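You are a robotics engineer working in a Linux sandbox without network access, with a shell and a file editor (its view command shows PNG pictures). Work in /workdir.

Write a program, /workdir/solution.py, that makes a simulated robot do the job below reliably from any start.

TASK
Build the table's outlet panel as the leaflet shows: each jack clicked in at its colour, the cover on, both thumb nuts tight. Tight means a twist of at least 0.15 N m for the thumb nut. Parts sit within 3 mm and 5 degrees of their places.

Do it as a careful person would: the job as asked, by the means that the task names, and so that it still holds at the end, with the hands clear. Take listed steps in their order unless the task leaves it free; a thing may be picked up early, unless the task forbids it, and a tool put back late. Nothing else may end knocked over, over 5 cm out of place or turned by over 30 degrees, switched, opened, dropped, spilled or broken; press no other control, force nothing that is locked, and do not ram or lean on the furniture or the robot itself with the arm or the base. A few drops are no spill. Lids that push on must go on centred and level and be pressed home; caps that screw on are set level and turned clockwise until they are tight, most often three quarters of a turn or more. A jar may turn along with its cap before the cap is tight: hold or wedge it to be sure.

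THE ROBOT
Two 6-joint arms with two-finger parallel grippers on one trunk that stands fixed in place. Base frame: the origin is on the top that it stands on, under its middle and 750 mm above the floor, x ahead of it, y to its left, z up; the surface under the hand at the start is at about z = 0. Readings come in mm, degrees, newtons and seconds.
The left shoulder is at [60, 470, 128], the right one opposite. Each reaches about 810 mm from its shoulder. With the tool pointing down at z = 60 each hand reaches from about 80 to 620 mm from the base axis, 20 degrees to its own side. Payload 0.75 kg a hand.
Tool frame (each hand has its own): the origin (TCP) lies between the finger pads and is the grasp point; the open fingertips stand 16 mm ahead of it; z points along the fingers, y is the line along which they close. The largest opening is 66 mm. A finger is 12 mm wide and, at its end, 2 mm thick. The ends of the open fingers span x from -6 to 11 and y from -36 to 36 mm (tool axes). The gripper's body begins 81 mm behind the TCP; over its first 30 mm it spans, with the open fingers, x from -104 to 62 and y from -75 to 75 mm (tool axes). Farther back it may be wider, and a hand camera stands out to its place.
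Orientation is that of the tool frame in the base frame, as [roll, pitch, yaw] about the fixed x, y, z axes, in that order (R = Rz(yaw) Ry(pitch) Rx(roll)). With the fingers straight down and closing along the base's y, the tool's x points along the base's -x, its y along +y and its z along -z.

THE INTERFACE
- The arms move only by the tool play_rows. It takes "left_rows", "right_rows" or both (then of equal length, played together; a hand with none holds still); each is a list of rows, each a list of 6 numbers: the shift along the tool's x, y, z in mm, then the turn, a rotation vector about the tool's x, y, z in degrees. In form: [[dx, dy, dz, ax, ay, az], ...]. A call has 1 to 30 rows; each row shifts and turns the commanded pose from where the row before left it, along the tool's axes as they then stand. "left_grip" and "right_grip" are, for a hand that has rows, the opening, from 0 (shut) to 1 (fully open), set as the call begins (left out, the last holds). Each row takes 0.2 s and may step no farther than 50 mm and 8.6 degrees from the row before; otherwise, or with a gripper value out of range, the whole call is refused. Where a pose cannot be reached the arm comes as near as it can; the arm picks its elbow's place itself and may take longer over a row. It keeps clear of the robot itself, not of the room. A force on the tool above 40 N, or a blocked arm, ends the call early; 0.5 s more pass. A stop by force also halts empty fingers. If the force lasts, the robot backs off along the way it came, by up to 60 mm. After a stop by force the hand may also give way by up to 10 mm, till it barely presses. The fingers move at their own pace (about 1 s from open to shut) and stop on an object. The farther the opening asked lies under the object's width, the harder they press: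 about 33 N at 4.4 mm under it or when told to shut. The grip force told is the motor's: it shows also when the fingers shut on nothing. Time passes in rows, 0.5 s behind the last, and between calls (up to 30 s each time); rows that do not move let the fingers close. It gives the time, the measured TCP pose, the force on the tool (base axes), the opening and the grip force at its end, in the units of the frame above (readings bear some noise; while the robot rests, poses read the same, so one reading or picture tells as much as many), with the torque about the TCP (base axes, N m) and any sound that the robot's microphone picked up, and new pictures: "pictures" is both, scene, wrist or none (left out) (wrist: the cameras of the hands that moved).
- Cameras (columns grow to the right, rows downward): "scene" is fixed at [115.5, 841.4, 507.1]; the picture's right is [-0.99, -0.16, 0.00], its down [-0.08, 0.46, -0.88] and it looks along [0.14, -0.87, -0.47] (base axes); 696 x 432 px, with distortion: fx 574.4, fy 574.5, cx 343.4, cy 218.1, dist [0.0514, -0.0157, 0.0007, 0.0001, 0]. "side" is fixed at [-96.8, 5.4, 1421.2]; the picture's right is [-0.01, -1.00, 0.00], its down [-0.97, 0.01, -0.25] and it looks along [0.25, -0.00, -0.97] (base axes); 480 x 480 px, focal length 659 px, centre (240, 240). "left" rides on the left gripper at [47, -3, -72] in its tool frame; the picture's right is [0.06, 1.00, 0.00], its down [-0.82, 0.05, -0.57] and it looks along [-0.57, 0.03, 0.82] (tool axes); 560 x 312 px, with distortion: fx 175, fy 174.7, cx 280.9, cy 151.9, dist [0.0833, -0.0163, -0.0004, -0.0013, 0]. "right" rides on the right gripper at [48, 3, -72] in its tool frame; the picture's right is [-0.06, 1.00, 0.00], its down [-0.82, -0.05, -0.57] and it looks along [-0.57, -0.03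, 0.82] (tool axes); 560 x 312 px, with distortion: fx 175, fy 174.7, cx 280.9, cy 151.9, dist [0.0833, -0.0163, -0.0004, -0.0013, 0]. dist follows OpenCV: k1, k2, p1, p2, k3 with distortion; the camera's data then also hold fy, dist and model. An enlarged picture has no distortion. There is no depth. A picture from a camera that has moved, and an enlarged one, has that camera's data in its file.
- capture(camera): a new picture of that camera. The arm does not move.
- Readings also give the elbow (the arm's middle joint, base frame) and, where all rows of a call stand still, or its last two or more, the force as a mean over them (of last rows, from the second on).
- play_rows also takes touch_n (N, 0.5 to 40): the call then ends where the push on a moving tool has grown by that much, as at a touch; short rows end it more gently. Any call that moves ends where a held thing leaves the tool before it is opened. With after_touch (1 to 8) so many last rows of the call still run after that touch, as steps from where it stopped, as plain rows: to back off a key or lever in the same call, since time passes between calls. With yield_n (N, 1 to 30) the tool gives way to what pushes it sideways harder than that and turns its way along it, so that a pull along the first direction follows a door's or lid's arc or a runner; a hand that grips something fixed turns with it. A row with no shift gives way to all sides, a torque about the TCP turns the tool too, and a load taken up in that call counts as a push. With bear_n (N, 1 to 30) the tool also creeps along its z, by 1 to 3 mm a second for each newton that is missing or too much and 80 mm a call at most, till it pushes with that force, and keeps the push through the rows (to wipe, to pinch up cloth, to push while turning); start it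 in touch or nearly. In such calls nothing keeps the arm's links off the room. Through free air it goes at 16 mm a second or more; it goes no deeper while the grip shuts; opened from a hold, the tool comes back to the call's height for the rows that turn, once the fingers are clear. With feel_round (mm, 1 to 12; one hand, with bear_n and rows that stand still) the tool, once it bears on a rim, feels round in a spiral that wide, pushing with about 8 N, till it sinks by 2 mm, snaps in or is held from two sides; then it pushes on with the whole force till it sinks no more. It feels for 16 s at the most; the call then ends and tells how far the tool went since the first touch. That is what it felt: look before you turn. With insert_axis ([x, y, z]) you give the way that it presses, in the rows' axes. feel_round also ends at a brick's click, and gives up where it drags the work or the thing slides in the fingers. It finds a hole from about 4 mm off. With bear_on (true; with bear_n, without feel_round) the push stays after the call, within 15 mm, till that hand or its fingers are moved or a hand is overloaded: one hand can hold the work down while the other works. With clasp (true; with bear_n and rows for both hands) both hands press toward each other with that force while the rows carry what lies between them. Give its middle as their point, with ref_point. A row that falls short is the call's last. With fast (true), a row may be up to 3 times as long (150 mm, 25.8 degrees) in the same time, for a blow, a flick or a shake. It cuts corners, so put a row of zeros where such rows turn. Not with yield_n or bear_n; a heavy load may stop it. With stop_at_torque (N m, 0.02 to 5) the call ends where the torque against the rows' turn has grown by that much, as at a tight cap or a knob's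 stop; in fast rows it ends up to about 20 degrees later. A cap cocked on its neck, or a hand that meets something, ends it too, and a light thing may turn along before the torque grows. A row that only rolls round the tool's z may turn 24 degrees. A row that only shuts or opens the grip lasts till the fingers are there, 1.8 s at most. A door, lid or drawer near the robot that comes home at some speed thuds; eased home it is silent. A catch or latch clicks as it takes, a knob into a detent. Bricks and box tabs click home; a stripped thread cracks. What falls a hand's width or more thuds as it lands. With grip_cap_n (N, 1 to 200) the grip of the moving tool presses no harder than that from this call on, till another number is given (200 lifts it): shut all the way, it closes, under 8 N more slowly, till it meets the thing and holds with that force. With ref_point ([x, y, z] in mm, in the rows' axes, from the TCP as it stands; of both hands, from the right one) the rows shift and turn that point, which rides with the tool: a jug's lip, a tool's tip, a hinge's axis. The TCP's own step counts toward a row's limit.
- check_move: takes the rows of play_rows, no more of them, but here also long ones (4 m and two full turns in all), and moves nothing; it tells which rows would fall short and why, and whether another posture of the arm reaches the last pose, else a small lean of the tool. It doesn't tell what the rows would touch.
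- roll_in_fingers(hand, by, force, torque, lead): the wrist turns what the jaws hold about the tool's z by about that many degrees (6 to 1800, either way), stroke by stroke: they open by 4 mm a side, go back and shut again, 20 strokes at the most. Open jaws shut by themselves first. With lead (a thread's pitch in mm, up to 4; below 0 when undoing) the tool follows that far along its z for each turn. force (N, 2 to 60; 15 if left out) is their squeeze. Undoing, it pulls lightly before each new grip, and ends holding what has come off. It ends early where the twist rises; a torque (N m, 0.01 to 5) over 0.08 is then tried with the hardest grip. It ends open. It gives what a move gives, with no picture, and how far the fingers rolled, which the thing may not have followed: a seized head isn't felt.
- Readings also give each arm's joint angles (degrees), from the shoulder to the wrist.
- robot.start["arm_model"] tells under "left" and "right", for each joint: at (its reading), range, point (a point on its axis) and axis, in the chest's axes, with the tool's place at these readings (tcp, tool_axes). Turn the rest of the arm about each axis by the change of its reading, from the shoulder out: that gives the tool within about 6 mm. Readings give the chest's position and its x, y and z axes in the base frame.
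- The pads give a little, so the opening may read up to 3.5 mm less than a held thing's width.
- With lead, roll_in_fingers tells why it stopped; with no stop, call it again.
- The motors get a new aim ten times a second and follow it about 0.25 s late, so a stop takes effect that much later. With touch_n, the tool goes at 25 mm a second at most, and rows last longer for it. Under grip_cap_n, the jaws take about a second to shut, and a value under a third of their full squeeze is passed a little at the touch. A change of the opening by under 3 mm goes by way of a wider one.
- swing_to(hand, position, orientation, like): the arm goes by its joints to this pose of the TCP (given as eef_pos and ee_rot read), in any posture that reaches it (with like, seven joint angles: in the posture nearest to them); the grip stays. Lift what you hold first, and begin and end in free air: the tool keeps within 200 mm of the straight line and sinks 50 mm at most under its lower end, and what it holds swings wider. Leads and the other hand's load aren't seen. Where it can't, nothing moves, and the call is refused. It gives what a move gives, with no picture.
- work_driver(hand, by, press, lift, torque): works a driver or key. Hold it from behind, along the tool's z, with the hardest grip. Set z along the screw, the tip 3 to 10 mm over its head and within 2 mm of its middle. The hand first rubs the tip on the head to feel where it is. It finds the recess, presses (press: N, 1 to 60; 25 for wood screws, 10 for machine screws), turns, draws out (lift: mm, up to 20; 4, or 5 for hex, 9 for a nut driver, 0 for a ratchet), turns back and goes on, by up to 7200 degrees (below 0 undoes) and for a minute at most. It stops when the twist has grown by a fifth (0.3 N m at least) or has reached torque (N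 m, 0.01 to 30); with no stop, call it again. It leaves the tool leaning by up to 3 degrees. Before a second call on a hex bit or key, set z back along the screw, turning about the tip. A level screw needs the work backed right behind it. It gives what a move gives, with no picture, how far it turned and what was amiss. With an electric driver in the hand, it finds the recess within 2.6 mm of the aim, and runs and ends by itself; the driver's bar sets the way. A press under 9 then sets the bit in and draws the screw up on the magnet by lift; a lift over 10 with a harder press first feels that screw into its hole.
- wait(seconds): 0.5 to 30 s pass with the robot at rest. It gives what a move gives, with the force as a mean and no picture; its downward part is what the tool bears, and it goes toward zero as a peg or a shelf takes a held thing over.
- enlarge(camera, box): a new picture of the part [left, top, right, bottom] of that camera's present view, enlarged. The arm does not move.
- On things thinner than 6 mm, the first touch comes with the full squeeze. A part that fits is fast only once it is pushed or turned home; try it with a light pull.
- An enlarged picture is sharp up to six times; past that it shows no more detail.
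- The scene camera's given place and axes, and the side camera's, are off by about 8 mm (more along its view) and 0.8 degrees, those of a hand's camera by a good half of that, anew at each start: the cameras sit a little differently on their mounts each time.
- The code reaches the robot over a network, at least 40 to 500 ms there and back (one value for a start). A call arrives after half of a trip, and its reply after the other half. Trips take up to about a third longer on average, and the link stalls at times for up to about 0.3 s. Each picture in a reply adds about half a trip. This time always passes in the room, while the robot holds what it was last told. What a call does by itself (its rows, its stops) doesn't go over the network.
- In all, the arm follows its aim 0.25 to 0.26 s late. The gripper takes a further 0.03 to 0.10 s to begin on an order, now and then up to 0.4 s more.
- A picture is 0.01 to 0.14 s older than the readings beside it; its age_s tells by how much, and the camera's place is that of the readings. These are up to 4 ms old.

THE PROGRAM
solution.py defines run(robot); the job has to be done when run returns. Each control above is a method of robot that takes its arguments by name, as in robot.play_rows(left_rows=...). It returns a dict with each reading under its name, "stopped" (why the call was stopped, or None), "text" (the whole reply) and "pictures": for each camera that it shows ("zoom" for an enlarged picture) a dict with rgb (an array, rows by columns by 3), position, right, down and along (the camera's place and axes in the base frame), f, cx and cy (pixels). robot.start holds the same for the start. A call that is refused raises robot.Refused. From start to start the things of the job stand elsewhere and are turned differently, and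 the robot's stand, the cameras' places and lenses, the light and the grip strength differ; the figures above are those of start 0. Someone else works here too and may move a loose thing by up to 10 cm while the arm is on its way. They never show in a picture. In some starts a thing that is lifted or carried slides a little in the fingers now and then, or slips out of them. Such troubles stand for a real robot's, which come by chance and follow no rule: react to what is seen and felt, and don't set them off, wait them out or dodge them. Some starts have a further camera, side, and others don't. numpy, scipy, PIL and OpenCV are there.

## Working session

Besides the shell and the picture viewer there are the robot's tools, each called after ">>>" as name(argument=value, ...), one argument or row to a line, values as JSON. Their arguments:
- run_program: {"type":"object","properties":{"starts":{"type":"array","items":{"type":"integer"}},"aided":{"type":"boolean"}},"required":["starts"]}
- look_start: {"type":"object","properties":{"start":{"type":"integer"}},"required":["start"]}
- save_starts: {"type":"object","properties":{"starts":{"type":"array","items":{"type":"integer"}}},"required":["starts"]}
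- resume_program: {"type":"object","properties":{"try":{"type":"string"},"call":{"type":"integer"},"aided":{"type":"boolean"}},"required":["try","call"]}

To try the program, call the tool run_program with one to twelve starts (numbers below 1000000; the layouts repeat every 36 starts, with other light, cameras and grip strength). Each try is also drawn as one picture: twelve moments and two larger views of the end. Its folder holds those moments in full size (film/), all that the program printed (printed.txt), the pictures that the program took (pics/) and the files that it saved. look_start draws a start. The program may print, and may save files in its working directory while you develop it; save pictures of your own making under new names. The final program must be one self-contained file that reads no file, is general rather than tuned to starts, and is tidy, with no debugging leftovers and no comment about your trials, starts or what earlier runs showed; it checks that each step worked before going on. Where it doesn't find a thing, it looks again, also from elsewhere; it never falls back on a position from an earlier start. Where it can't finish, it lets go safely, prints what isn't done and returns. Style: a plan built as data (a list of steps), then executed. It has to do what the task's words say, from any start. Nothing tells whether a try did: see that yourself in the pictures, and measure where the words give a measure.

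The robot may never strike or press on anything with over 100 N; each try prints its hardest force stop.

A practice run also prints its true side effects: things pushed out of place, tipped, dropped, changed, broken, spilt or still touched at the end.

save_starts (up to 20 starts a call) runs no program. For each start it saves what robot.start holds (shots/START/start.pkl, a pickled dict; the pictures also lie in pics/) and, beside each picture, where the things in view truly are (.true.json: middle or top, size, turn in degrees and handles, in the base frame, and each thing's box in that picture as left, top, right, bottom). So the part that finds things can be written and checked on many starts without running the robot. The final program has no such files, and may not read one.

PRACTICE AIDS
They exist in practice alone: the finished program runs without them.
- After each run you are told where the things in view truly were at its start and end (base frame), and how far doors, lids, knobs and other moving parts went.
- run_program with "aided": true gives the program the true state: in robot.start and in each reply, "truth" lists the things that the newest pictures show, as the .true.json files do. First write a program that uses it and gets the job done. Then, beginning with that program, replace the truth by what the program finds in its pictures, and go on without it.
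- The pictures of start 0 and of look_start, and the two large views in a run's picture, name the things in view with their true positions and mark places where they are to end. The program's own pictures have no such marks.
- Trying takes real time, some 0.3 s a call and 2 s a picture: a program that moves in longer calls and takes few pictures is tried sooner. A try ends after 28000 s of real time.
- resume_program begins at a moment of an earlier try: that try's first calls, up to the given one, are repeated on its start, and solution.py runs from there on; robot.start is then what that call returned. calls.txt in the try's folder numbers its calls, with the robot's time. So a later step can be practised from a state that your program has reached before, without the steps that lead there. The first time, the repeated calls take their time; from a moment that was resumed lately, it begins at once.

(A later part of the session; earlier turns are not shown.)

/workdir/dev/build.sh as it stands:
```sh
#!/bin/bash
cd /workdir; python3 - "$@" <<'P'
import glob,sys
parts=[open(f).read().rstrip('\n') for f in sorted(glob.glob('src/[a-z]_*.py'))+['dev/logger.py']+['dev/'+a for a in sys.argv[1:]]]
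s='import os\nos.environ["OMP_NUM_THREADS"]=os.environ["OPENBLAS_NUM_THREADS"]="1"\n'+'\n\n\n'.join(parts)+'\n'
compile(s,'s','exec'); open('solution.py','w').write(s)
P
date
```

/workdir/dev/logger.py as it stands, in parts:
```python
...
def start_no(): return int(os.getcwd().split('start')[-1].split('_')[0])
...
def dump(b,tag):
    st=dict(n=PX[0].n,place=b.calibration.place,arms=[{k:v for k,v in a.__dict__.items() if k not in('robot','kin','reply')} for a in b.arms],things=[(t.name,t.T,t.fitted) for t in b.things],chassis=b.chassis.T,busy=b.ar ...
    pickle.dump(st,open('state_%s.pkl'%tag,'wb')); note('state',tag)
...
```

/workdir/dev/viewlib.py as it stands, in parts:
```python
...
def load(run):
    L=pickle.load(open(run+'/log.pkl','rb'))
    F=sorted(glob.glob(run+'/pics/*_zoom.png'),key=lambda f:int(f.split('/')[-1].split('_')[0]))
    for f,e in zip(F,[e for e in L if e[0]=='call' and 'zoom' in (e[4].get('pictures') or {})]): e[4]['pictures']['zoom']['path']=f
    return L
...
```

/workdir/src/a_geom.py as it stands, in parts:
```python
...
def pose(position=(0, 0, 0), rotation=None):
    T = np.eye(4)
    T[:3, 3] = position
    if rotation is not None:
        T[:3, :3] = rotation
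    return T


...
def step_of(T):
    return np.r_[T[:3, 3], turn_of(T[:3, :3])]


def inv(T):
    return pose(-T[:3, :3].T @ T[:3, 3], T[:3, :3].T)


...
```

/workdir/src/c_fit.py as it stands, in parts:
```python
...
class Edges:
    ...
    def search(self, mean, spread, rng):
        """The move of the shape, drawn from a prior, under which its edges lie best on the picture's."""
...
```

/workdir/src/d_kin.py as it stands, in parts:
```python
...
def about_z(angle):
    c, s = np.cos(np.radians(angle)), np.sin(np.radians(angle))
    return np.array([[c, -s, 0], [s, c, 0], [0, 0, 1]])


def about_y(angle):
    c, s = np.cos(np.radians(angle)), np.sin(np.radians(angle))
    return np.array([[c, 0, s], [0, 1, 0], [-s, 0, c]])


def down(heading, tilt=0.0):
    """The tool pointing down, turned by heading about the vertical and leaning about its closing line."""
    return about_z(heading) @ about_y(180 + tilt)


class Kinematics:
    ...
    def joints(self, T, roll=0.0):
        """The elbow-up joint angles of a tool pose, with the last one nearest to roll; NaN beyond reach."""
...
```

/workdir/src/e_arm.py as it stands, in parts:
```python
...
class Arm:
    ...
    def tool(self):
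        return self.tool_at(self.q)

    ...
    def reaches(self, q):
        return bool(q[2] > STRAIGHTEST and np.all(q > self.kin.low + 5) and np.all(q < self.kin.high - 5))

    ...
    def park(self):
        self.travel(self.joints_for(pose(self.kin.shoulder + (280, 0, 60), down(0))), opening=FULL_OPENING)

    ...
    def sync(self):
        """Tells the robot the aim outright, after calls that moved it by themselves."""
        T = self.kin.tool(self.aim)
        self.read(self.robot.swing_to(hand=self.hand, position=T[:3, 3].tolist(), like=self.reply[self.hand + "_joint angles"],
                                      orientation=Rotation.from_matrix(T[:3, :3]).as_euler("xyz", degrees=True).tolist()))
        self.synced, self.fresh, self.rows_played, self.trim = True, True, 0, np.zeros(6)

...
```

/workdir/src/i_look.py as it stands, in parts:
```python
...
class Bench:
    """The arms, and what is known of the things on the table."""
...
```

```bash
cd /workdir; cat src/k_fit.py src/z_plan.py; cat dev/logger.py; cat dev/sum.py
```

```text
# ---------------------------------------------------------------- fitting the parts

NUT_TORQUE, NUT_PITCH, NUT_SINK, NUT_GRIP, ROLL_RANGE = 0.22, 1.0, 4.7, 5.5, 155.0
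NUDGES = np.array(list(product(np.linspace(-2, 2, 21), repeat=2)))


def bell(offsets, width):
    return np.exp(-0.5 * norm(offsets / width) ** 2)


class Fitter(Handler):
    """The actions of the plan. Each takes a thing, the base that it goes on, and its seat in the base's frame."""

    def __init__(self, robot):
        super().__init__(robot)
        self.jacks = []

    def sight(self, view, base, shift=1.0):
        """Measures where the panel lies in the frame of the arm that took this view."""
        below = apply(inv(self.chassis.T), self.busy.tool[:3, 3]) * (1, 1, 0)
        spread = spread_of((shift, shift, 1.5), (0.3, 0.3, shift / 4), below)
        others = self.around(view, self.chassis, *(thing for thing in self.things if thing.fitted))
        T, found, _ = fit(view, self.panel(), levelled(self.chassis.T), spread, others, searches=2 + (shift > 2))
        note("  chassis", "%.2f" % found, step_of(inv(levelled(self.chassis.T)) @ T))
        if found < 0.4:
            raise Trouble("the chassis is not where it was")
        self.shift_panel(T)
        if base is not self.chassis:
            spread = spread_of((0.6, 0.6, 0.2), (0.2, 0.2, 0.7))
            T, found, _ = fit(view, base.shape, base.T, spread, self.around(view, base), searches=1)
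            note("  base", "%.2f" % found, step_of(inv(base.T) @ T))
            base.T = T if found > 0.4 else base.T

    def offset(self, goal):
        """The held thing's pose in the frame of its goal."""
        return inv(goal) @ self.busy.tool @ inv(self.hold)

    def miss(self, goal):
        """How far the held thing's foot is at most from lying over its goal."""
        size = self.held.shape.size * (self.held.name != "nut")
        corners = np.array([(x, y, 0) for x in (-0.5, 0.5) for y in (-0.5, 0.5)]) * size
        note("  miss", step_of(self.offset(goal)))
        return abs(apply(self.offset(goal), corners) - corners)[:, :2].max()

    def line_up(self, base, seat, height, far, least, guided):
        """Brings the held thing this high over its seat, or, guided by a stud, without leaving that.

        Tells whether the pictures show it there."""
        arm, kind = self.busy, KINDS[self.held.name]
        run, run_up = (6, 0) if guided else (max(24, kind.clear + 5 - height), RUN_UP)
        for attempt in range(7):
            arm.settle_on(raised(base.T @ seat @ self.hold, height), run, run_up=run_up)
            view = arm.picture()
            if self.feel_hold(view.together_with(far)) < least:
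                return False
            self.sight(view, base)
            if self.offset(base.T @ seat)[2, 3] > height + 6:
                return False
            if self.miss(base.T @ seat) < (0.65 if height < 40 else 0.9) + 0.15 * attempt:
                return True
        return False

    def sinks(self, goal, gates):
        """Lowers the held thing gate by gate, so that it never bears hard on a rim; tells whether it passed all."""
        arm = self.busy
        for aim, limit in gates:
            arm.move(raised(goal @ self.hold, aim), 3)
            if arm.opening < self.grasp.width / 2:
                raise Trouble(f"the {self.held.name} left the fingers")
            if self.offset(goal)[2, 3] > limit:
                return False
        return True

    def goes_in(self, base, aim):
        """One try at the way in: whether the held thing got home, or None if it could not be lined up."""
        kind = KINDS[self.held.name]
        far, near, clearest = self.hover(base.T @ aim, kind.clear + 8)
        if clearest < 0.5:
            return None
        self.sight(near, base, 2.5)
        for stage, (height, gates) in enumerate(kind.stages):
            if not self.line_up(base, aim, height, far, max(clearest - 0.25, 0.5) * (stage == 0), stage > 0):
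                return None
            if not self.sinks(base.T @ aim, gates):
                return False
        return True

    def lower_into(self, base, seat, holds=lambda: True):
        """Brings the held thing down into its seat; after a miss it aims where the way in most likely is."""
        arm, name, play = self.busy, self.held.name, KINDS[self.held.name].play
        odds, blind = bell(NUDGES @ levelled(self.hold)[:2, :2], (0.8, 0.5)), 0
        for _ in range(8 if lean_of(self.hold) > 163 else 4):
            nudge = play * NUDGES[(bell(NUDGES[:, None] - NUDGES, 0.5) @ odds).argmax()]
            home = self.goes_in(base, seat @ pose((*nudge, 0)))
            note("down", name, nudge, step_of(self.offset(base.T @ seat)), arm.reply[arm.hand + "_force"], home)
            if home is not None:
                odds *= 1 - 0.9 * bell(NUDGES - self.offset(base.T @ seat)[:2, 3] / play, 0.5)
            if home and holds():
                return
            arm.must(arm.lift())
            blind += home is None
            if blind == 3:
                break
        raise Trouble(f"the {name} does not go in")

    def check_seat(self, thing, base, seat):
        """Marks the thing as fitted if a picture shows it in its seat."""
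        view, thing.T = self.busy.picture(), base.T @ seat
        self.sight(view, base, 2.5)
        thing.T = base.T @ seat
        self.expect(view, thing, 2.5, 2)
        off = step_of(inv(base.T @ seat) @ thing.T)
        note("SEATED", thing.name, off)
        if norm(off[:2]) > 3 or abs(off[2]) > 3.3 or norm(off[3:]) > 4.5:
            raise Trouble(f"the {thing.name} is not in its seat")
        thing.T, thing.fitted = base.T @ seat, True

    def insert(self, thing, base, seat):
        if not thing.fitted:
            seat = self.fetch(thing, base, seat)
            self.lower_into(base, seat)
            self.let_go()
            self.check_seat(thing, base, seat)
        self.secure_jacks()

    def jacks_fast(self):
        """Whether every jack in its port was heard to click in, and none to pop out again."""
        heard = "".join(arm.heard for arm in self.arms)
        return heard.count("snap") - heard.count("pop") >= len(self.jacks)

    def push_until_click(self, T):
        """Leads the tool ever farther beyond T, so that it pushes ever harder, until no click is missing."""
        arm = self.busy
        for beyond in (0, 5, 10):
            stopped = arm.move(raised(T, -beyond), 3)
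            note("push", beyond, step_of(inv(T) @ arm.tool)[:3], arm.reply[arm.hand + "_force"], arm.heard)
            if stopped or self.jacks_fast():
                break

    def press(self, thing):
        """Presses on a jack's top with both fingertips."""
        top, options = raised(inv(self.chassis.T) @ thing.T, thing.shape.size[2]), []
        for arm, heading, tilt in product(self.arms, (0, 180), range(-30, 31, 5)):
            hold = holding(heading, tilt, np.zeros(3))
            lowest = min((apply(hold, (FINGER_X + x, 0, FINGER_TIP)) for x in (-5, 5)), key=lambda p: p[2])
            T = top @ pose(-lowest * (0.7 if tilt else 0, 0, 1)) @ hold
            options.append((posture(arm, self.chassis.T @ T) + abs(tilt) / 3 + 5 * (arm is not self.busy), arm, T))
        _, arm, T = min(options, key=lambda option: option[0])
        note("PRESS", thing.name)
        self.use(arm)
        arm.travel(arm.joints_for(raised(self.chassis.T @ T, 40)), opening=10.6)
        self.sight(arm.picture(), self.chassis, 2.5)
        for _ in range(2):
            arm.settle_on(raised(self.chassis.T @ T, 12), 20)
        self.push_until_click(raised(self.chassis.T @ T, -4))
        arm.must(arm.lift())
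        arm.hold_still(3, opening=30)

    def secure_jacks(self):
        """Presses the jacks, the latest first, while a click is missing; tells whether all are then fast."""
        for jack in self.jacks[::-1]:
            if not self.jacks_fast():
                self.press(jack)
        return self.jacks_fast()

    def click_in(self, thing, base, seat):
        if not thing.fitted:
            seat = self.fetch(thing, base, seat)
            self.lower_into(base, seat)
            thing.T, thing.fitted = base.T @ seat, True
            self.jacks.append(thing)
            self.push_until_click(raised(thing.T @ self.hold, -4))
            self.let_go()
        if not (self.secure_jacks() or self.secure_jacks()):
            thing.fitted = False
            self.jacks.remove(thing)
            raise Trouble(f"the {thing.name} did not click in")

    def twist(self):
        """Turns the held nut clockwise through the wrist's range; tells whether it resisted as a tight one does."""
        arm = self.busy
        stopped = arm.follow((np.r_[arm.wish[:5], ROLL_RANGE], 40), stop_at_torque=NUT_TORQUE)
        note("twist", arm.q[5], step_of(inv(self.chassis.T @ flat(np.sign(apply(inv(self.chassis.T), arm.tool[:3, 3])[0]) * STUD_X, 0, COVER_TOP)) @ arm.tool @ pose((0, 0, FINGER_TIP)))[:3], arm.reply[arm.hand + "_force"], arm.reply[arm.hand + "_ft_torque"][2] * 100, (stopped or "")[:60])
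        return "torque" in stopped if stopped else arm.reply[arm.hand + "_ft_torque"][2] > NUT_TORQUE

    def pull(self):
        """Leads the tool a little way up; returns the force that holds it back, the joints' friction included."""
        arm = self.busy
        arm.follow((arm.joints_for(raised(arm.tool, 10), arm.q[5]), 3))
        return -arm.hold_still(3)[arm.hand + "_mean force"][2]

    def start_nut(self, thing, base, seat):
        """Sets a nut on its stud and gives it a first turn, until a light pull shows that the thread has taken it."""
        start = self.fetch(thing, base, raised(seat, STUD_TOP - COVER_TOP - NUT_SINK))
        arm = self.busy
        start = start @ flat(0, 0, 0, arm.joints_for(base.T @ start @ self.hold)[5] + ROLL_RANGE)
        self.hover(base.T @ start, 20)
        friction = self.pull()

        def holds():
            arm.move(raised(arm.tool_at(arm.wish), -3), 3)
            self.twist()
            wander = norm(self.offset(base.T @ start)[:2, 3])
            drag = self.pull() - friction
            note("THREAD", wander, drag, friction)
            if wander < 3.5 and drag > 3.5:
                return True
            arm.follow((np.r_[arm.joints_for(raised(arm.tool, 1))[:5], -ROLL_RANGE - 14], 40))
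            return False

        self.lower_into(base, start, holds)
        thing.T, thing.fitted = raised(base.T @ start, -NUT_PITCH), True
        self.let_go()

    def regrip(self, thing, base, seat):
        """Takes the nut on its stud anew, with the wrist turned back; returns how high it stands above its seat."""
        arm = self.busy
        hold = holding(0, 0, (0, 0, NUT_GRIP)) @ pose((FINGER_X, 0, 0))
        hold = flat(0, 0, 0, arm.joints_for(base.T @ seat @ hold)[5] + ROLL_RANGE) @ hold
        arm.travel(arm.joints_for(raised(base.T @ seat @ hold, 50), -ROLL_RANGE), opening=36)
        for attempt in range(4):
            arm.settle_on(raised(base.T @ seat @ hold, 18), 20)
            view = arm.picture()
            self.sight(view, base, 1 if attempt else 3)
            miss = step_of(inv(raised(base.T @ seat @ hold, 18)) @ arm.tool)
            if norm(miss[:2]) < 1:
                break
        T, found, _ = fit(view, thing.shape, thing.T, spread_of((0.8, 0.8, 2), 0.3))
        height = (inv(base.T @ seat) @ T)[2, 3]
        note("regrip", attempt, miss[:3], "%.2f" % found, height)
        if found < 0.4:
            raise Trouble("the nut is not seen on its stud")
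        arm.must(arm.move(base.T @ seat @ hold, 4))
        arm.hold_still(1, opening=0)
        arm.hold_still(1)
        thing.T = raised(base.T @ seat, max(height - NUT_PITCH, 0))
        self.held, self.grasp = thing, Grasp(arm, hold, thing.shape.size[0], 36, 0)
        return height

    def tighten(self, thing, base, seat):
        """Turns a started nut stroke by stroke, until it is down and has stopped two strokes running."""
        self.use(min(self.arms, key=lambda arm: arm.bearing((base.T @ seat)[:3, 3])[1]))
        stops = 0
        for _ in range(14):
            height = self.regrip(thing, base, seat)
            stops = stops + 1 if self.twist() and height < 3.5 else 0
            self.let_go()
            if stops == 2:
                thing.T = base.T @ seat
                return
        raise Trouble("the nut does not get tight")

    def part_for(self, name, place):
        """The part of that name that already sits at this place, or else a loose one."""
        for _ in range(2):
            named = [thing for thing in self.things if thing.name == name]
            for thing in sorted(named, key=lambda t: not t.fitted):
                if not thing.fitted or norm(thing.T[:2, 3] - place[:2, 3]) < 10:
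                    return thing
            self.search(name)

    def recover(self, thing):
        """Frees the hand after a trouble, and finds the panel and the thing again."""
        self.free_hand()
        self.find_panel()
        if thing in self.things and (not thing.fitted or thing.name == "nut"):
            view = self.look_at(thing.middle, 200, slant=15)
            if not (view and self.relocate(view, thing, 4, 4)):
                self.things.remove(thing)
                self.search(thing.name, thing.middle)

    def screw_on(self, thing, base, seat):
        if not thing.fitted:
            self.start_nut(thing, base, seat)
        self.tighten(thing, base, seat)

    def carry_out(self, action, part, base, seat):
        base, thing = next(thing for thing in [self.chassis] + self.things if thing.name == base), None
        for self.tries in range(7):
            try:
                if self.tries:
                    self.recover(thing)
                thing = self.part_for(part, base.T @ flat(*seat))
                return action(self, thing, base, flat(*seat))
            except (Trouble, self.robot.Refused) as trouble:
                print(f"Trouble: {trouble}.")
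                note("TROUBLE", trouble)
        raise Trouble(f"the {part} could not be fitted")

    def withdraw(self):
        """Lets go of anything still held, and takes both hands well clear."""
        for action in [self.free_hand] * (self.busy is not None) + [arm.park for arm in self.arms]:
            for _ in range(2):
                try:
                    action()
                    break
                except (Trouble, self.robot.Refused) as trouble:
                    print(f"Trouble: {trouble}.")
# ---------------------------------------------------------------- the plan

Step = namedtuple("Step", "action part base seat")
PLAN = [
    Step(Fitter.insert, "barrier", "chassis", (0, 0, BAY_FLOOR)),
    Step(Fitter.insert, "mains", "chassis", (-124.4, 0, BAY_FLOOR)),
    Step(Fitter.insert, "mains", "chassis", (-76.9, 0, BAY_FLOOR)),
    Step(Fitter.insert, "fuse", "chassis", (-40.65, 0, BAY_FLOOR)),
    Step(Fitter.insert, "charger", "chassis", (-15.65, 0, BAY_FLOOR)),
    Step(Fitter.insert, "video", "chassis", (15.65, 0, BAY_FLOOR)),
    Step(Fitter.insert, "blank", "chassis", (135.65, 0, BAY_FLOOR)),
    Step(Fitter.insert, "white carrier", "chassis", (51.9, 0, BAY_FLOOR)),
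    Step(Fitter.insert, "black carrier", "chassis", (99.4, 0, BAY_FLOOR)),
    Step(Fitter.click_in, "red jack", "white carrier", (-PORT_X, PORT_Y, PORT_FLOOR)),
    Step(Fitter.click_in, "yellow jack", "white carrier", (PORT_X, PORT_Y, PORT_FLOOR)),
    Step(Fitter.click_in, "blue jack", "black carrier", (-PORT_X, PORT_Y, PORT_FLOOR)),
    Step(Fitter.click_in, "green jack", "black carrier", (PORT_X, PORT_Y, PORT_FLOOR)),
    Step(Fitter.insert, "end block", "chassis", (STUD_X, 0, BAY_FLOOR)),
    Step(Fitter.insert, "end block", "chassis", (-STUD_X, 0, BAY_FLOOR)),
    Step(Fitter.insert, "cover", "chassis", (0, 0, COVER_FOOT)),
    Step(Fitter.screw_on, "nut", "chassis", (STUD_X, 0, COVER_TOP)),
    Step(Fitter.screw_on, "nut", "chassis", (-STUD_X, 0, COVER_TOP)),
]


def run(robot):
    fitter, left_to_do = Fitter(robot), list(PLAN)
    try:
        fitter.calibrate()
        fitter.find_all([step.part for step in PLAN])
        while left_to_do:
            fitter.carry_out(*left_to_do[0])
            left_to_do.pop(0)
        print("The outlet panel is built.")
    except Exception as trouble:
        note("FAIL", traceback.format_exc()[-1500:])
        print(f"Stopped: {trouble}. Not fitted: {', '.join(step.part for step in left_to_do)}.")
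    fitter.withdraw()
import pickle, time, traceback, json, glob, os
np.set_printoptions(suppress=True,linewidth=200,precision=1)
LOG=[]; NOTES=[]; PX=[None]
class Proxy:
    def __init__(s,r): s.r=r; s.start=r.start; s.Refused=r.Refused; s.n=0; s.t=0; PX[0]=s
    def __getattr__(s,name):
        f=getattr(s.r,name)
        def g(**k):
            r=f(**k); s.n+=1; s.t=r.get('time_s',s.t)
            LOG.append(('call',s.n,name,k,{**r,'pictures':{c:{a:b for a,b in p.items() if a!='rgb'} for c,p in (r.get('pictures') or {}).items()}}))
            snd=[(a,b) for a,b in r.items() if 'sound' in a or 'heard' in a or 'micro' in a]+[l for l in r.get('text','').split('\n') if 'click' in l or 'thud' in l or 'crack' in l]
            if r.get('stopped') or snd: note('reply',name,r.get('stopped'),snd)
            return r
        return g
def note(*a):
    NOTES.append('%d %.0f '%(PX[0].n,PX[0].t)+' '.join(('%.1f'%x if isinstance(x,float) else str(x)) for x in a)); open('notes.txt','a').write(NOTES[-1]+'\n')
_fit=fit
def fit(view,shape,prior,spread,others=(),searches=2):
    r=_fit(view,shape,prior,spread,others,searches)
    nm=lambda sh:([n for n,s in SHAPES.items() if s is sh]+[None])[0]
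    LOG.append(('fit',PX[0].n,nm(shape),view.camera,prior,r,spread,[(nm(s),T) for s,T in others],[(-2*s.corners[0,4:,1].max(),T) for s,T in view.fingers],searches)); return r
def save(): pickle.dump(LOG,open('log.pkl','wb'))
NAMES={'outlet chassis':'chassis','outlet cover':'cover','barrier':'barrier','end block':'end block','mains module':'mains','fuse module':'fuse','charger module':'charger','video module':'video','blank module':'blank'}
def start_no(): return int(os.getcwd().split('start')[-1].split('_')[0])
def truth(s):
    th={}
    for f in sorted(glob.glob(f'/workdir/shots/{s%36}/pics/*.true.json'),key=lambda f:'side' not in f):
        for t in json.load(open(f))['things']: th.setdefault((t['name'],tuple(t['centre'])),t)
    out=[]; car=['white carrier','black carrier']; jk=['red jack','yellow jack','blue jack']
    for t in th.values():
        n=NAMES.get(t['name']) or (car.pop(0) if 'carrier' in t['name'] else jk.pop(0))
        out.append((n,flat(*t['centre'][:2],t['foot_top_z'][0],t['yaw']),t['tilt']))
    return out
def dump(b,tag):
    st=dict(n=PX[0].n,place=b.calibration.place,arms=[{k:v for k,v in a.__dict__.items() if k not in('robot','kin','reply')} for a in b.arms],things=[(t.name,t.T,t.fitted) for t in b.things],chassis=b.chassis.T,busy=b.arms.index(b.busy) if b.busy else None)
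    pickle.dump(st,open('state_%s.pkl'%tag,'wb')); note('state',tag)
def restore(b,path):
    st=pickle.load(open(path,'rb')); b.calibration.place=st['place']
    for a,d in zip(b.arms,st['arms']): a.__dict__.update(d)
    b.things=[]
    for n,T,f in st['things']: b.things.append(Thing(n,T)); b.things[-1].fitted=f
    b.chassis=Thing('chassis',st['chassis']); b.busy=None if st['busy'] is None else b.arms[st['busy']]
import sys,re,glob
for d in sorted(glob.glob('/workdir/runs/%s_start*'%sys.argv[1]),key=lambda d:int(d.split('start')[1])):
    out=[]; ev=[]
    for l in open(d+'/notes.txt'):
        w=l.split()
        if len(w)<3: continue
        if w[2]=='ROUTE':
            m=re.match(r'(.*) (left|right) (-?\d+) (\S+) (-?\d+) (True|False)',' '.join(w[3:])); out.append('%s:%s%s%s'%(m[1].replace(' ','')[:3]+('J' if 'jack' in m[1] else ''),m[2][0],m[3].strip('-'),'' if m[6]=='True' else '~'))
        elif w[2]=='down': out[-1]+={'True':'+','False':'x','None':'?'}[w[-1]]
        elif w[2]=='PRESS': out[-1]+='P'
        elif w[2]=='twist': out[-1]+='!' if 'torque' in l else '.'
        elif w[2]=='TROUBLE': out.append('<%s %s>'%(w[0],' '.join(w[3:])[:70]))
        elif w[2]=='FAIL': out.append('FAIL')
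        elif w[2]=='reply' and 'torque grew' not in l and "'snap')]" not in l: out.append('{%s %s}'%(w[0],' '.join(w[4:])[:80]))
    print(d.split('start')[1]+':',' '.join(o for o in out if not re.fullmatch(r'\w+:[lr](0|5|10)[+~]',o)))
```

```bash
cd /workdir; python3 dev/sum.py 021 | cut -c1-900; cat dev/t66.py; cat dev/vis.py | head -70
```

```text
6: bar:l15+ <444 the mains was not found> <610 the mains was not found> <778 the mains was not found> <950 the mains was not found> <1122 the mains was not found> <1292 the mains was not found> <1460 the mains was not found> FAIL
7: bar:l15x+ {587 None [('heard', 'pop')]}P greJ:r0+P end:r5x+ end:l0xx+ cov:r0?+ nut:r0+.......!! {1019 stopped in row 7 (right hand): the force on the tool passed its limit at 50 N (t} <1019 the right arm was stopped: stopped in row 7 (right hand): the force on> nut:l0+.+.??? <1124 the nut does not go in> nut:l0+.+.+.+.+.+.+.+. <1321 the nut does not go in> nut:l0+.+.+.+.+.+.+.+. <1525 the nut does not go in> nut:l0 <1549 the nut is not where it was expected> nut:l0+.......!!
8: bar:l20+ whi:r0x+ end:l0x+ cov:r5 {651 stopped in row 2 (right hand): the held thing left the tool; the commanded pose } <651 the right arm was stopped: stopped in row 2 (right hand): the held thi> nut:r0+.......!! nut:l0+.......!!
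9: bar:l20+ <163 the barrier is not where it was expected> cha:l15x?+ bla:l30~ {470 stopped in row 12 (left hand): the held thing left the tool; the commanded pose } <470 the left arm was stopped: stopped in row 12 (left hand): the held thin> <650 the left arm was stopped: out of reach> <811 the right arm was stopped: out of reach> <884 the left arm was stopped: out of reach> <1047 the left arm was stopped: out of reach> <1209 the left arm was stopped: out of reach> <1373 the left arm was stopped: out of reach> FAIL
10: bar:l15+ cha:l5x+ bla:r0x+ bluJ:r0 <607 the right arm was stopped: out of reach> <798 the green jack was not found> <965 the green jack was not found> <1132 the green jack was not found> <1299 the green jack was not found> <1470 the green jack was not found> <1635 the green jack was not found> <1801 the green jack was not found> FAIL
11: mai:l5?+ cha:l10x+ vid:l15+ <523 there is no way to take the red jack> <532 there is no way to take the red jack> <541 there is no way to take the red jack> redJ:r40~ redJ:r0xxx+PP <653 the red jack did not click in> redJ:r5+PP <708 the red jack did not click in> redJ:r0xxxxxxxx <819 the red jack does not go in> <846 there is no way to take the red jack> FAIL
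12: bar:l25+ <464 the mains was not found> <633 the mains was not found> <800 the mains was not found> <962 the mains was not found> <1133 the mains was not found> <1299 the mains was not found> <1461 the mains was not found> FAIL
13: bar:r15+ <149 the barrier is not in its seat> redJ:r0+P greJ:r0 <595 the right arm was stopped: out of reach> greJ:r0 <607 the right arm was stopped: out of reach> greJ:r0 <619 the right arm was stopped: out of reach> greJ:r0 <631 the right arm was stopped: out of reach> greJ:r10 <643 the right arm was stopped: out of reach> greJ:r5 <655 the right arm was stopped: out of reach> greJ:r10 <667 the right arm was stopped: out of reach> FAIL
14: bar:l20+ yelJ:r0+P bluJ:r0 <470 the blue jack is not where it was expected> greJ:r15 <510 the right arm was stopped: out of reach> greJ:r15 <520 the right arm was stopped: out of reach> greJ:r20~ <530 the right arm was stopped: out of reach> greJ:r15 <540 the right arm was stopped: out of reach> greJ:r10 <550 the right arm was stopped: out of reach> greJ:r15 <560 the right arm was stopped: out of reach> greJ:r20~ <572 the right arm was stopped: out of reach> FAIL
from vis import *
import sys
L=load('/workdir/runs/'+sys.argv[1]); C=calls(L); h=sys.argv[2]
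for n in map(int,sys.argv[3:]):
    _,_,name,k,r=C[n]
    if name!='play_rows': print(n,name); continue
    rows=np.array(k.get(h+'_rows',[[0]*6]))
    print(n,len(rows),rows.sum(0)[:3].round(1),k.get(h+'_grip') and round(k[h+'_grip']*66),r[h+'_eef_pos'],r[h+'_force'],r[h+'_opening'],round(r['time_s'],1),r.get('heard'))
import glob
note=lambda *a:None
for f in sorted(glob.glob('/workdir/src/[a-y]_*.py')): exec(compile(open(f).read().replace('self.count = len(members)','self.count = len(members); self.dbg=(keep,mean,normal)'),f,'exec'))
from viewlib import *
np.set_printoptions(suppress=True,linewidth=200,precision=2)
def campose(p): return pose(p['position'],Rotation.from_matrix(np.c_[p['right'],p['down'],p['along']]).as_matrix())
def undist(p):
    if 'dist' not in p: return p
    K=np.array([[p['f'],0,p['cx']-.5],[0,p['fy'],p['cy']-.5],[0,0,1]]); K2=K.copy(); K2[1,1]=p['f']
    q=dict(p); q['rgb']=cv2.undistort(p['rgb'],K,np.array(p['dist']),None,K2); return q
def draw(view,bodies,sc=2,img=None,col=(0,255,0),gamma=0.7):
    if img is None: img=cv2.resize((255*(view.rgb/255.)**gamma).astype(np.uint8),None,fx=sc,fy=sc,interpolation=cv2.INTER_CUBIC)
    for k,(sh,T) in enumerate(bodies):
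        e=Edges(view,sh,T,bodies[:k]+bodies[k+1:],1)
        if not e.count: continue
        s,t=e.peaks()
        for uv,n,ss,tt in zip(e.uv,e.normal,s,t):
            d=np.array([n[1],-n[0]])*2.5
            a,b=[tuple(np.round(((uv+x*d+.5)*sc-.5)*16).astype(int)) for x in(-1,1)]
            cv2.line(img,a,b,col if tt>.4 and abs(ss)<1.1 else (255,0,255),1,cv2.LINE_AA,4)
    return img
def bundle(make,p0,items,fixed=(),iters=4,sig=1.0,verbose=True):
    """items: list of [view,T,others]; make(dict)->Shape"""
    p=dict(p0); names=[k for k in p if k not in fixed]; n=len(names)
    for it in range(iters):
        sh=make(p); alt=[make({**p,k:p[k]+1e-4}) for k in names]
        H=np.eye(n)/sig**2; g=np.array([(p0[k]-p[k])/sig**2 for k in names]); back=[]; rs=[]
        for item in items:
            v,T,oth=item[:3]
            e=Edges(v,sh,T,oth,2 if it<2 else 1)
            if e.count<8: back.append(None); continue
            keep,mean,normal=e.dbg; eye=apply(inv(T),v.camera[:3,3])
            b=v.pixels(apply(T,next(sh.edges(eye))[keep]))
            Jp=[]
            for a in alt:
                pa=next(a.edges(eye))
                Jp.append(mean(((v.pixels(apply(T,pa[keep]))-b)*normal).sum(1))/1e-4)
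            Jp=np.array(Jp).T; s,t=e.peaks(); w=e.weight*t/(1+(s/(1.5 if it<2 else 1))**2)**2*4
            A=e.jacobian.T@(e.jacobian*w[:,None])+np.eye(6)*(item[3] if len(item)>3 else 1e-2); B=e.jacobian.T@(Jp*w[:,None]); a=e.jacobian.T@(w*s)
            H+=Jp.T@(Jp*w[:,None])-B.T@np.linalg.solve(A,B); g+=Jp.T@(w*s)-B.T@np.linalg.solve(A,a); back.append((A,B,a)); rs.append(np.sqrt((w*s*s).sum()/w.sum()))
        d=np.linalg.solve(H,g)
        for k,x in zip(names,d): p[k]+=x
        for item,b in zip(items,back):
            if b: item[1]=item[1]@step(np.linalg.solve(b[0],b[2]-b[1]@d))
    sd=np.sqrt(np.diag(np.linalg.inv(H)))
    if verbose: print('rms %.2f'%np.mean(rs),' '.join('%s=%.2f(%.2f)'%(k,p[k],s) for k,s in zip(names,sd)))
    return p
def darkmask(v,top=110):
    dark=cv2.GaussianBlur(v.rgb.max(2),(0,0),2)<32; dark[:top]=0
    dark=cv2.dilate(cv2.morphologyEx(dark.astype(np.uint8),cv2.MORPH_OPEN,np.ones((9,9))),np.ones((7,7))); v.free[dark>0]=0
    v.free[cv2.dilate((v.rgb.max(2)==0).astype(np.uint8),np.ones((5,5)))>0]=0
def calls(L): return {e[1]:e for e in L if e[0]=='call'}
def zoomof(C,n):
    while 'zoom' not in (C[n][4].get('pictures') or {}): n-=1
    p=C[n][4]['pictures']['zoom']; cam=C[n][3]['camera']
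    rgb=lambda p:p['rgb'] if 'rgb' in p else np.array(Image.open(p['path']).convert('RGB'))
    key=(p['path'].split('/pics')[0],cam)
    if key not in BAL: BAL[key]=np.median([white_balance(rgb(e[4]['pictures']['zoom'])) for e in [e for e in C.values() if e[2]=='enlarge' and e[3]['camera']==cam][:25]],0)
    return {**p,'rgb':rgb(p),'balance':BAL[key]}
BAL={}
import json
NAMES={'outlet chassis':'chassis','outlet cover':'cover','barrier':'barrier','end block':'end block','mains module':'mains','fuse module':'fuse','charger module':'charger','video module':'video','blank module':'blank'}
def truth(s):
    import re
    th={}
    for f in sorted(glob.glob(f'/workdir/shots/{s%36}/pics/*.true.json'),key=lambda f:'side' not in f):
        for t in json.load(open(f))['things']: th.setdefault((t['name'],tuple(t['centre'])),t)
    out=[]; car=['white carrier','black carrier']; jk=['red jack','yellow jack','blue jack']
    for t in th.values():
        n=NAMES.get(t['name']) or (car.pop(0) if 'carrier' in t['name'] else jk.pop(0))
```

```bash
cd /workdir; cat > dev/t76.py <<'E'
import pickle,sys,numpy as np
np.set_printoptions(suppress=True,linewidth=200,precision=1)
for s in sys.argv[2:]:
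    L=pickle.load(open(f'/workdir/runs/{sys.argv[1]}_start{s}/log.pkl','rb'))
    k=0
    for e in L:
        if e[0]=='call' and 'out of reach' in e[4].get('text',''):
            k+=1
            if k<=2:
                t=e[4]['text']; i=t.find('out of reach')
                hand='left' if 'left_rows' in e[3] else 'right'
                print(s,e[1],hand,len(e[3][hand+'_rows']),e[4][hand+'_eef_pos'],e[4][hand+'_joint angles'],'|',t[max(0,i-200):i+400].replace('\n',' / '))
    print(s,k)
E
python3 dev/t76.py 021 9 10 13 14
```

```text
9 650 left 26 [50.7, -9.7, 143.8] [91.3, 19.7, 0.0, 79.6, -0.4, 73.2, -3.2] | e: [0.4, -8.2, -3.0] / left_ft_torque: [-0.3, 0.1, 0.03] / left_opening: 65.6 / left_grasp_force: 0.0 / left_joint angles: [91.3, 19.7, 0.0, 79.6, -0.4, 73.2, -3.2] / left_elbow: [56.8, 314.0, 390.1] / left hand out of reach, approached as far as the arm can: row 25 (row 25: the arm would meet the robot's body; short by 34.0 mm and 4.0 degrees) / right_eef_pos: [342.7, -464.0, 187.1] / right_ee_rot: [177.8, 1.3, 179.8] / right_force: [0.6, -0.2, 0.2] / right_ft_torque: [-0.01, 0.03, 0.04] / right_opening: 66.0 / right_grasp_force: 0.0 / right_joint angles: [-0.4, -14.6, 0.0, 113.6, 2.3, 79.8, -0.6] / right_elbow: [41.8, 
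9 811 right 22 [39.0, -21.4, 146.6] [91.7, 12.7, 0.0, 89.6, 2.4, 68.6, -1.6] |  14.6, 1.7] / right_ft_torque: [-0.26, -0.02, 0.01] / right_opening: 66.0 / right_grasp_force: 0.0 / right_joint angles: [91.7, 12.7, 0.0, 89.6, 2.4, 68.6, -1.6] / right_elbow: [55.0, -347.9, 409.2] / right hand out of reach, approached as far as the arm can: row 21 (row 21: the arm would meet the robot's body; short by 26.0 mm and 3.0 degrees) / right joints allow a turn about the tool's z of: [170.0, -40.0] / chest position: [-0.1, -0.0, 127.8] / chest axes: [[1.0, 0.0, 0.0], [0.0, 1.0, 0.0], [0.0, 0.0, 1.0]]
9 6
10 607 right 8 [220.3, -458.0, 54.2] [4.0, -29.1, 0.0, 152.5, 0.2, 55.4, -104.0] | .3, 4.4] / right_ft_torque: [-0.13, 0.32, 0.06] / right_opening: 31.5 / right_grasp_force: 0.1 / right_joint angles: [4.0, -29.1, 0.0, 152.5, 0.2, 55.4, -104.0] / right_elbow: [-32.6, -472.1, 418.3] / right hand out of reach, approached as far as the arm can: row 8 (row 8: the arm would meet the robot's body; short by 3.0 mm and 0.0 degrees) / right joints allow a turn about the tool's z of: [280.0, -70.0] / chest position: [-0.0, -0.1, 128.0] / chest axes: [[1.0, 0.0, 0.0], [0.0, 1.0, 0.0], [0.0, 0.0, 1.0]]
10 1
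13 595 right 8 [63.4, -312.3, 60.7] [88.0, -32.5, 0.0, 153.1, 0.8, 56.3, -84.9] | .6, 4.7] / right_ft_torque: [-0.29, 0.09, -0.04] / right_opening: 31.5 / right_grasp_force: 0.1 / right_joint angles: [88.0, -32.5, 0.0, 153.1, 0.8, 56.3, -84.9] / right_elbow: [55.3, -581.6, 411.8] / right hand out of reach, approached as far as the arm can: row 8 (row 8: the arm would meet the robot's body; short by 7.0 mm and 0.0 degrees) / right joints allow a turn about the tool's z of: [260.0, -90.0] / chest position: [-0.0, -0.0, 128.0] / chest axes: [[1.0, 0.0, 0.0], [0.0, 1.0, 0.0], [0.0, 0.0, 1.0]]
13 607 right 8 [63.1, -313.4, 63.2] [88.1, -33.5, 0.0, 153.2, 0.7, 56.9, -84.9] | 0.2, 5.9] / right_ft_torque: [-0.35, -0.1, 0.04] / right_opening: 30.9 / right_grasp_force: 0.0 / right_joint angles: [88.1, -33.5, 0.0, 153.2, 0.7, 56.9, -84.9] / right_elbow: [56.7, -587.5, 410.6] / right hand out of reach, approached as far as the arm can: row 7 (row 7: the arm would meet the robot's body; short by 5.0 mm and 0.0 degrees) / right joints allow a turn about the tool's z of: [260.0, -90.0] / chest position: [-0.0, -0.0, 128.0] / chest axes: [[1.0, 0.0, 0.0], [0.0, 1.0, 0.0], [0.0, 0.0, 1.0]]
13 7
14 510 right 8 [124.1, -344.8, 89.6] [48.3, -27.3, 0.0, 145.3, 10.6, 75.2, 22.5] |  1.3, 5.5] / right_ft_torque: [-0.14, 0.3, -0.01] / right_opening: 31.2 / right_grasp_force: 0.0 / right_joint angles: [48.3, -27.3, 0.0, 145.3, 10.6, 75.2, 22.5] / right_elbow: [2.7, -533.1, 423.8] / right hand out of reach, approached as far as the arm can: row 2 (row 2: the arm would meet the robot's body; short by 5.0 mm and 0.0 degrees) / right joints allow a turn about the tool's z of: [150.0, -190.0] / chest position: [-0.0, 0.1, 127.9] / chest axes: [[1.0, 0.0, 0.0], [0.0, 1.0, 0.0], [0.0, 0.0, 1.0]]
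14 520 right 9 [122.9, -343.1, 101.9] [48.2, -29.1, 0.0, 143.8, 11.1, 77.9, 23.1] | 0.5, 5.4] / right_ft_torque: [-0.26, 0.17, 0.08] / right_opening: 51.0 / right_grasp_force: 0.0 / right_joint angles: [48.2, -29.1, 0.0, 143.8, 11.1, 77.9, 23.1] / right_elbow: [-4.4, -538.3, 421.6] / right hand out of reach, approached as far as the arm can: row 9 (row 9: the arm would meet the robot's body; short by 6.0 mm and 0.0 degrees) / right joints allow a turn about the tool's z of: [150.0, -190.0] / chest position: [-0.0, 0.1, 127.9] / chest axes: [[1.0, 0.0, 0.0], [0.0, 1.0, 0.0], [0.0, 0.0, 1.0]]
14 7
```

```bash
cd /workdir; cat > dev/e22.py <<'E'
def run(robot):
    b=Bench(robot); arm=b.arms[1]; arm.sync(); out=[]
    def check(qs):
        Ts=[arm.kin.tool(arm.aim)]+[arm.kin.tool(q) for q in qs]
        rows=[step_of(inv(A)@B).tolist() for A,B in zip(Ts,Ts[1:])]
        return robot.check_move(right_rows=rows)
    def show(tag,qs):
        t0=time.time()
        try: r=check(qs); print(tag,round(time.time()-t0,2),{k:v for k,v in r.items() if k not in('pictures','text')},r['text'][:700])
        except robot.Refused as e: print(tag,'refused',e)
    show('ok',[np.array([40,10,90,0,80,0.])])
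    show('s13',[np.array([88,-32.5,155,0,56,-85.])])
    show('s13b',[np.array([88,-30,130,0,76,-85.]),np.array([88,-32.5,155,0,56,-85.]),np.array([88,-30,130,0,76,-85.])])
    show('pole',[np.array([93,22,78,0,75,0.])])
    show('j6',[np.array([40,10,90,0,80,160.])])
    arm.park()
    res=[]
    t0=time.time()
    for bearing in (0,80):
      for z in (10,50,90,130):
        for tilt in (-30,-15,0,15,30):
          for head in range(-150,151,30):
            if bearing and (z!=50 or tilt): continue
            R=about_z(bearing)@about_y(tilt)@down(head)
            rs=np.arange(300,60,-8)
            Ts=[pose((*(arm.kin.shoulder[:2]+r*about_z(bearing)[:2,0]),z),R) for r in rs]
            Ts=[arm.kin.tool(arm.aim)]+Ts
            rows=[step_of(inv(A)@B).tolist() for A,B in zip(Ts,Ts[1:])]
            try: r=robot.check_move(right_rows=rows); res.append((bearing,z,tilt,head,r['text']))
            except robot.Refused as e: res.append((bearing,z,tilt,head,'REF '+str(e)))
    pickle.dump(res,open('res.pkl','wb')); print(time.time()-t0)
E
dev/build.sh e22.py
```

```text
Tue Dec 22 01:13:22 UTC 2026
```

>>> run_program(
  starts=[0],
)

```text
start 0: the program ran to its end; ended at 38 s after 238 calls; force stops 0; side effects: none; picture: runs/022_start0/film.png
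truly, at the start (base frame, mm): outlet chassis middle [400.0, -20.0, 27.0], turned -90.0 degrees; mains module middle [543.0, 322.0, 18.0], turned -81.0 degrees; jack carrier middle [387.0, 261.0, 23.0], turned 64.0 degrees; video module middle [452.0, 313.0, 23.0], turned -106.0 degrees; jack carrier middle [139.0, 112.0, 18.0], turned 36.0 degrees; fuse module middle [163.0, 190.0, 18.0], turned 130.0 degrees; mains module middle [515.0, 40.0, 18.0], turned -129.0 degrees; blank module middle [218.0, 239.0, 18.0], turned -10.0 degrees; charger module middle [222.0, 321.0, 18.0], turned 55.0 degrees; barrier middle [300.0, 230.0, 21.0], turned -90.0 degrees; end block middle [245.0, -172.0, 16.0], turned 2.0 degrees; end block middle [470.0, -350.0, 21.0], turned -68.0 degrees; outlet cover middle [303.0, -12.0, 12.0], turned -90.0 degrees; data jack middle [300.0, -351.0, 18.0], turned -90.0 degrees; data jack middle [272.0, -262.0, 18.0], turned -147.0 degrees; data jack middle [217.0, -386.0, 13.0], turned 95.0 degrees
truly, at the end (base frame, mm): outlet chassis middle [400.0, -20.0, 27.0], turned -90.0 degrees; mains module middle [543.0, 322.0, 18.0], turned -81.0 degrees; jack carrier middle [387.0, 261.0, 23.0], turned 64.0 degrees; video module middle [452.0, 313.0, 23.0], turned -106.0 degrees; jack carrier middle [139.0, 112.0, 18.0], turned 36.0 degrees; fuse module middle [163.0, 190.0, 18.0], turned 130.0 degrees; mains module middle [515.0, 40.0, 18.0], turned -129.0 degrees; blank module middle [218.0, 239.0, 18.0], turned -10.0 degrees; charger module middle [222.0, 321.0, 18.0], turned 55.0 degrees; barrier middle [300.0, 230.0, 21.0], turned -90.0 degrees; end block middle [245.0, -172.0, 16.0], turned 2.0 degrees; end block middle [470.0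, -350.0, 21.0], turned -68.0 degrees; outlet cover middle [303.0, -12.0, 12.0], turned -90.0 degrees; data jack middle [300.0, -351.0, 18.0], turned -90.0 degrees; data jack middle [272.0, -262.0, 18.0], turned -147.0 degrees; data jack middle [217.0, -386.0, 13.0], turned 95.0 degrees
ok 0.17 {'stopped': None, 'every row is in reach': ''} every row is in reach
s13 0.22 {'stopped': None, 'right hand would fall short': "row 1 (row 1: the arm would meet the robot's body; short by 22.0 mm and 10.0 degrees; no clear posture reaches the last pose from here)"} right hand would fall short: row 1 (row 1: the arm would meet the robot's body; short by 22.0 mm and 10.0 degrees; no clear posture reaches the last pose from here)
s13b 0.29 {'stopped': None, 'right hand would fall short': "row 2 (row 2: the arm would meet the robot's body; short by 24.0 mm and 0.0 degrees; another posture of the arm reaches the last pose)"} right hand would fall short: row 2 (row 2: the arm would meet the robot's body; short by 24.0 mm and 0.0 degrees; another posture of the arm reaches the last pose)
pole 0.19 {'stopped': None, 'right hand would fall short': "row 1 (row 1: the arm would meet the robot's body; short by 24.0 mm and 7.0 degrees; no clear posture reaches the last pose from here)"} right hand would fall short: row 1 (row 1: the arm would meet the robot's body; short by 24.0 mm and 7.0 degrees; no clear posture reaches the last pose from here)
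j6 0.18 {'stopped': None, 'every row is in reach': ''} every row is in reach
75.84479546546936
```

```bash
cd /workdir; cat > dev/t77.py <<'E'
import pickle,re,numpy as np
res=pickle.load(open('/workdir/runs/022_start0/res.pkl','rb'))
tab={}
for b,z,t,h,txt in res:
    m=re.search(r'\(row (\d+): ([^;]*); short by ([\d.]+)',txt)
    tab.setdefault((b,z,t),[]).append('%3d%s'%(300-8*(int(m[1])-1)+float(m[3]),'b' if 'body' in m[2] else 'j' if 'joint' in m[2] else '?') if m else ' -- ')
for k,v in tab.items(): print('%3d %3d %3d'%k,' '.join(v))
print(set(re.sub(r'[\d.]+','#',r[4])[:170] for r in res).__len__())
print(res[0][4][:500]); print(res[100][4][:500])
print(set(m for r in res for m in re.findall(r'row \d+: ([^;]*);',r[4])))
E
python3 dev/t77.py; python3 -c "
import pickle;s=pickle.load(open('/workdir/shots/0/start.pkl','rb'));print(s['arm_model']['right']['range'])"
```

```text
  0  10 -30 262b 223b 225b 223b 200b 204b 204b 221b 224b 225b 260b
  0  10 -15 235b 206b 208b 207b 185b 190b 190b 204b 208b 209b 232b
  0  10   0 161b 181b 186b 184b 164b 164b 163b 180b 185b 185b 163b
  0  10  15 147b 157b 157b 160b 150b 123b 148b 157b 157b 159b 149b
  0  10  30 134b 144b 145b 146b 137b 114b 135b 144b 146b 146b 135b
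  0  50 -30 246b 212b 218b 215b 183b 190b 183b 211b 217b 216b 240b
  0  50 -15 173b 182b 181b 185b 175b 143b 174b 183b 181b 185b 174b
  0  50   0 153b 165b 168b 168b 154b 129b 152b 165b 168b 169b 157b
  0  50  15 142b 153b 155b 155b 144b 124b 142b 153b 155b 156b 145b
  0  50  30 136b 145b 147b 149b 143b 127b 140b 146b 147b 147b 138b
  0  90 -30 187b 165b 168b 170b 151b 124b 147b 165b 169b 171b 174b
  0  90 -15 140b 150b 154b 154b 143b 120b 140b 151b 154b 154b 142b
  0  90   0 132b 144b 148b 148b 140b 122b 137b 145b 149b 147b 136b
  0  90  15 134b 145b 146b 149b 141b 124b 140b 146b 148b 147b 136b
  0  90  30 130b 104b 105b 103b 135b 127b 130b 106b 104b 100b 136b
  0 130 -30 142b 106b 104b 108b 100b  --   90b 106b 105b 108b 144b
  0 130 -15  73b  91b  93b  92b  79b  --   82b  94b  92b  88b  75b
  0 130   0  73b  89b  93b  90b  78b  --   81b  93b  93b  86b  -- 
  0 130  15  --   82b  81b  80b  74b  --   75b  81b  81b  79b  -- 
  0 130  30  --   --   --   --   --   --   --   --   --   --   -- 
 80  50   0 153b 166b 165b 158b 147b 126b 152b 166b 164b 415j 372j
27
right hand would fall short: row 7, 8, 9, 10, 11, 12, 13, 14, 15, 16, 17, 18, 19, 20, 21, 22, 23, 24, 25, 26, 27, 28, 29, 30 (row 7: the arm would meet the robot's body; short by 10.0 mm and 0.0 degrees; no clear posture reaches the last pose from here)
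right hand would fall short: row 21, 22, 23, 24, 25, 26, 27, 28, 29, 30 (row 21: the arm would meet the robot's body; short by 5.0 mm and 0.0 degrees; no clear posture reaches the last pose from here)
{'joint 6 at its end (1 is at the shoulder)', "the arm would meet the robot's body"}
[[-175.0, 175.0], [-104.0, 70.0], [0.0, 0.0], [2.0, 178.0], [-175.0, 175.0], [-105.0, 126.0], [-175.0, 175.0]]
```

```bash
cd /workdir; cat > dev/e23.py <<'E'
def run(robot):
    b=Bench(robot); arm=b.arms[1]; arm.sync(); arm.park(); res=[]; rng=np.random.default_rng(start_no())
    for i in range(420):
        pole=i%4==3
        z=rng.uniform(5,220 if pole else 120); R=down(rng.uniform(-150,150)+(80 if pole else 0),rng.uniform(-50,50)*(0.6 if pole else 1))
        if pole:
            d=about_z(rng.uniform(-90,30))[:2,0]; pts=[r*d for r in np.arange(240,30,-7)]
        else:
            d=about_z(rng.uniform(-20,20))[:2,0]; pts=[arm.kin.shoulder[:2]+r*d for r in np.arange(280,70,-7)]
        Ts=[pose((*p,z),R) for p in pts]
        qs=[arm.kin.joints(T) for T in Ts]
        if not arm.reaches(qs[0]): continue
        A=[arm.kin.tool(arm.aim)]+Ts
        rows=[step_of(inv(a)@c).tolist() for a,c in zip(A,A[1:])]
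        try: r=robot.check_move(right_rows=rows); res.append((pole,Ts,r['text']))
        except robot.Refused as e: pass
    pickle.dump((arm.kin.shoulder,res),open('res.pkl','wb'))
E
dev/build.sh e23.py
```

```text
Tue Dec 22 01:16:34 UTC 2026
```

>>> run_program(
  starts=[1],
)

```text
start 1: the program ran to its end; ended at 39 s after 409 calls; force stops 0; side effects: none; picture: runs/023_start1/film.png
truly, at the start (base frame, mm): outlet chassis middle [430.0, -27.0, 27.0], turned -82.0 degrees; mains module middle [453.0, 347.0, 23.0], turned 22.0 degrees; jack carrier middle [527.0, 248.0, 18.0], turned 90.0 degrees; video module middle [552.0, 353.0, 18.0], turned 28.0 degrees; jack carrier middle [368.0, 357.0, 23.0], turned 34.0 degrees; fuse module middle [156.0, 217.0, 18.0], turned -96.0 degrees; mains module middle [380.0, 230.0, 23.0], turned -90.0 degrees; blank module middle [290.0, 350.0, 23.0], turned 92.0 degrees; charger module middle [162.0, 158.0, 18.0], turned -51.0 degrees; barrier middle [300.0, 230.0, 21.0], turned -90.0 degrees; end block middle [432.0, -260.0, 21.0], turned -76.0 degrees; end block middle [324.0, -465.0, 16.0], turned 154.0 degrees; outlet cover middle [290.0, -11.0, 12.0], turned -93.0 degrees; data jack middle [189.0, -244.0, 13.0], turned -30.0 degrees; data jack middle [271.0, -251.0, 18.0], turned -49.0 degrees; data jack middle [127.0, -317.0, 13.0], turned -74.0 degrees
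truly, at the end (base frame, mm): outlet chassis middle [430.0, -27.0, 27.0], turned -82.0 degrees; mains module middle [453.0, 347.0, 23.0], turned 22.0 degrees; jack carrier middle [527.0, 248.0, 18.0], turned 90.0 degrees; video module middle [552.0, 353.0, 18.0], turned 28.0 degrees; jack carrier middle [368.0, 357.0, 23.0], turned 34.0 degrees; fuse module middle [156.0, 217.0, 18.0], turned -96.0 degrees; mains module middle [380.0, 230.0, 23.0], turned -90.0 degrees; blank module middle [290.0, 350.0, 23.0], turned 92.0 degrees; charger module middle [162.0, 158.0, 18.0], turned -51.0 degrees; barrier middle [300.0, 230.0, 21.0], turned -90.0 degrees; end block middle [432.0, -260.0, 21.0], turned -76.0 degrees; end block middle [324.0, -465.0, 16.0], turned 154.0 degrees; outlet cover middle [290.0, -11.0, 12.0], turned -93.0 degrees; data jack middle [189.0, -244.0, 13.0], turned -30.0 degrees; data jack middle [271.0, -251.0, 18.0], turned -49.0 degrees; data jack middle [127.0, -317.0, 13.0], turned -74.0 degrees
```

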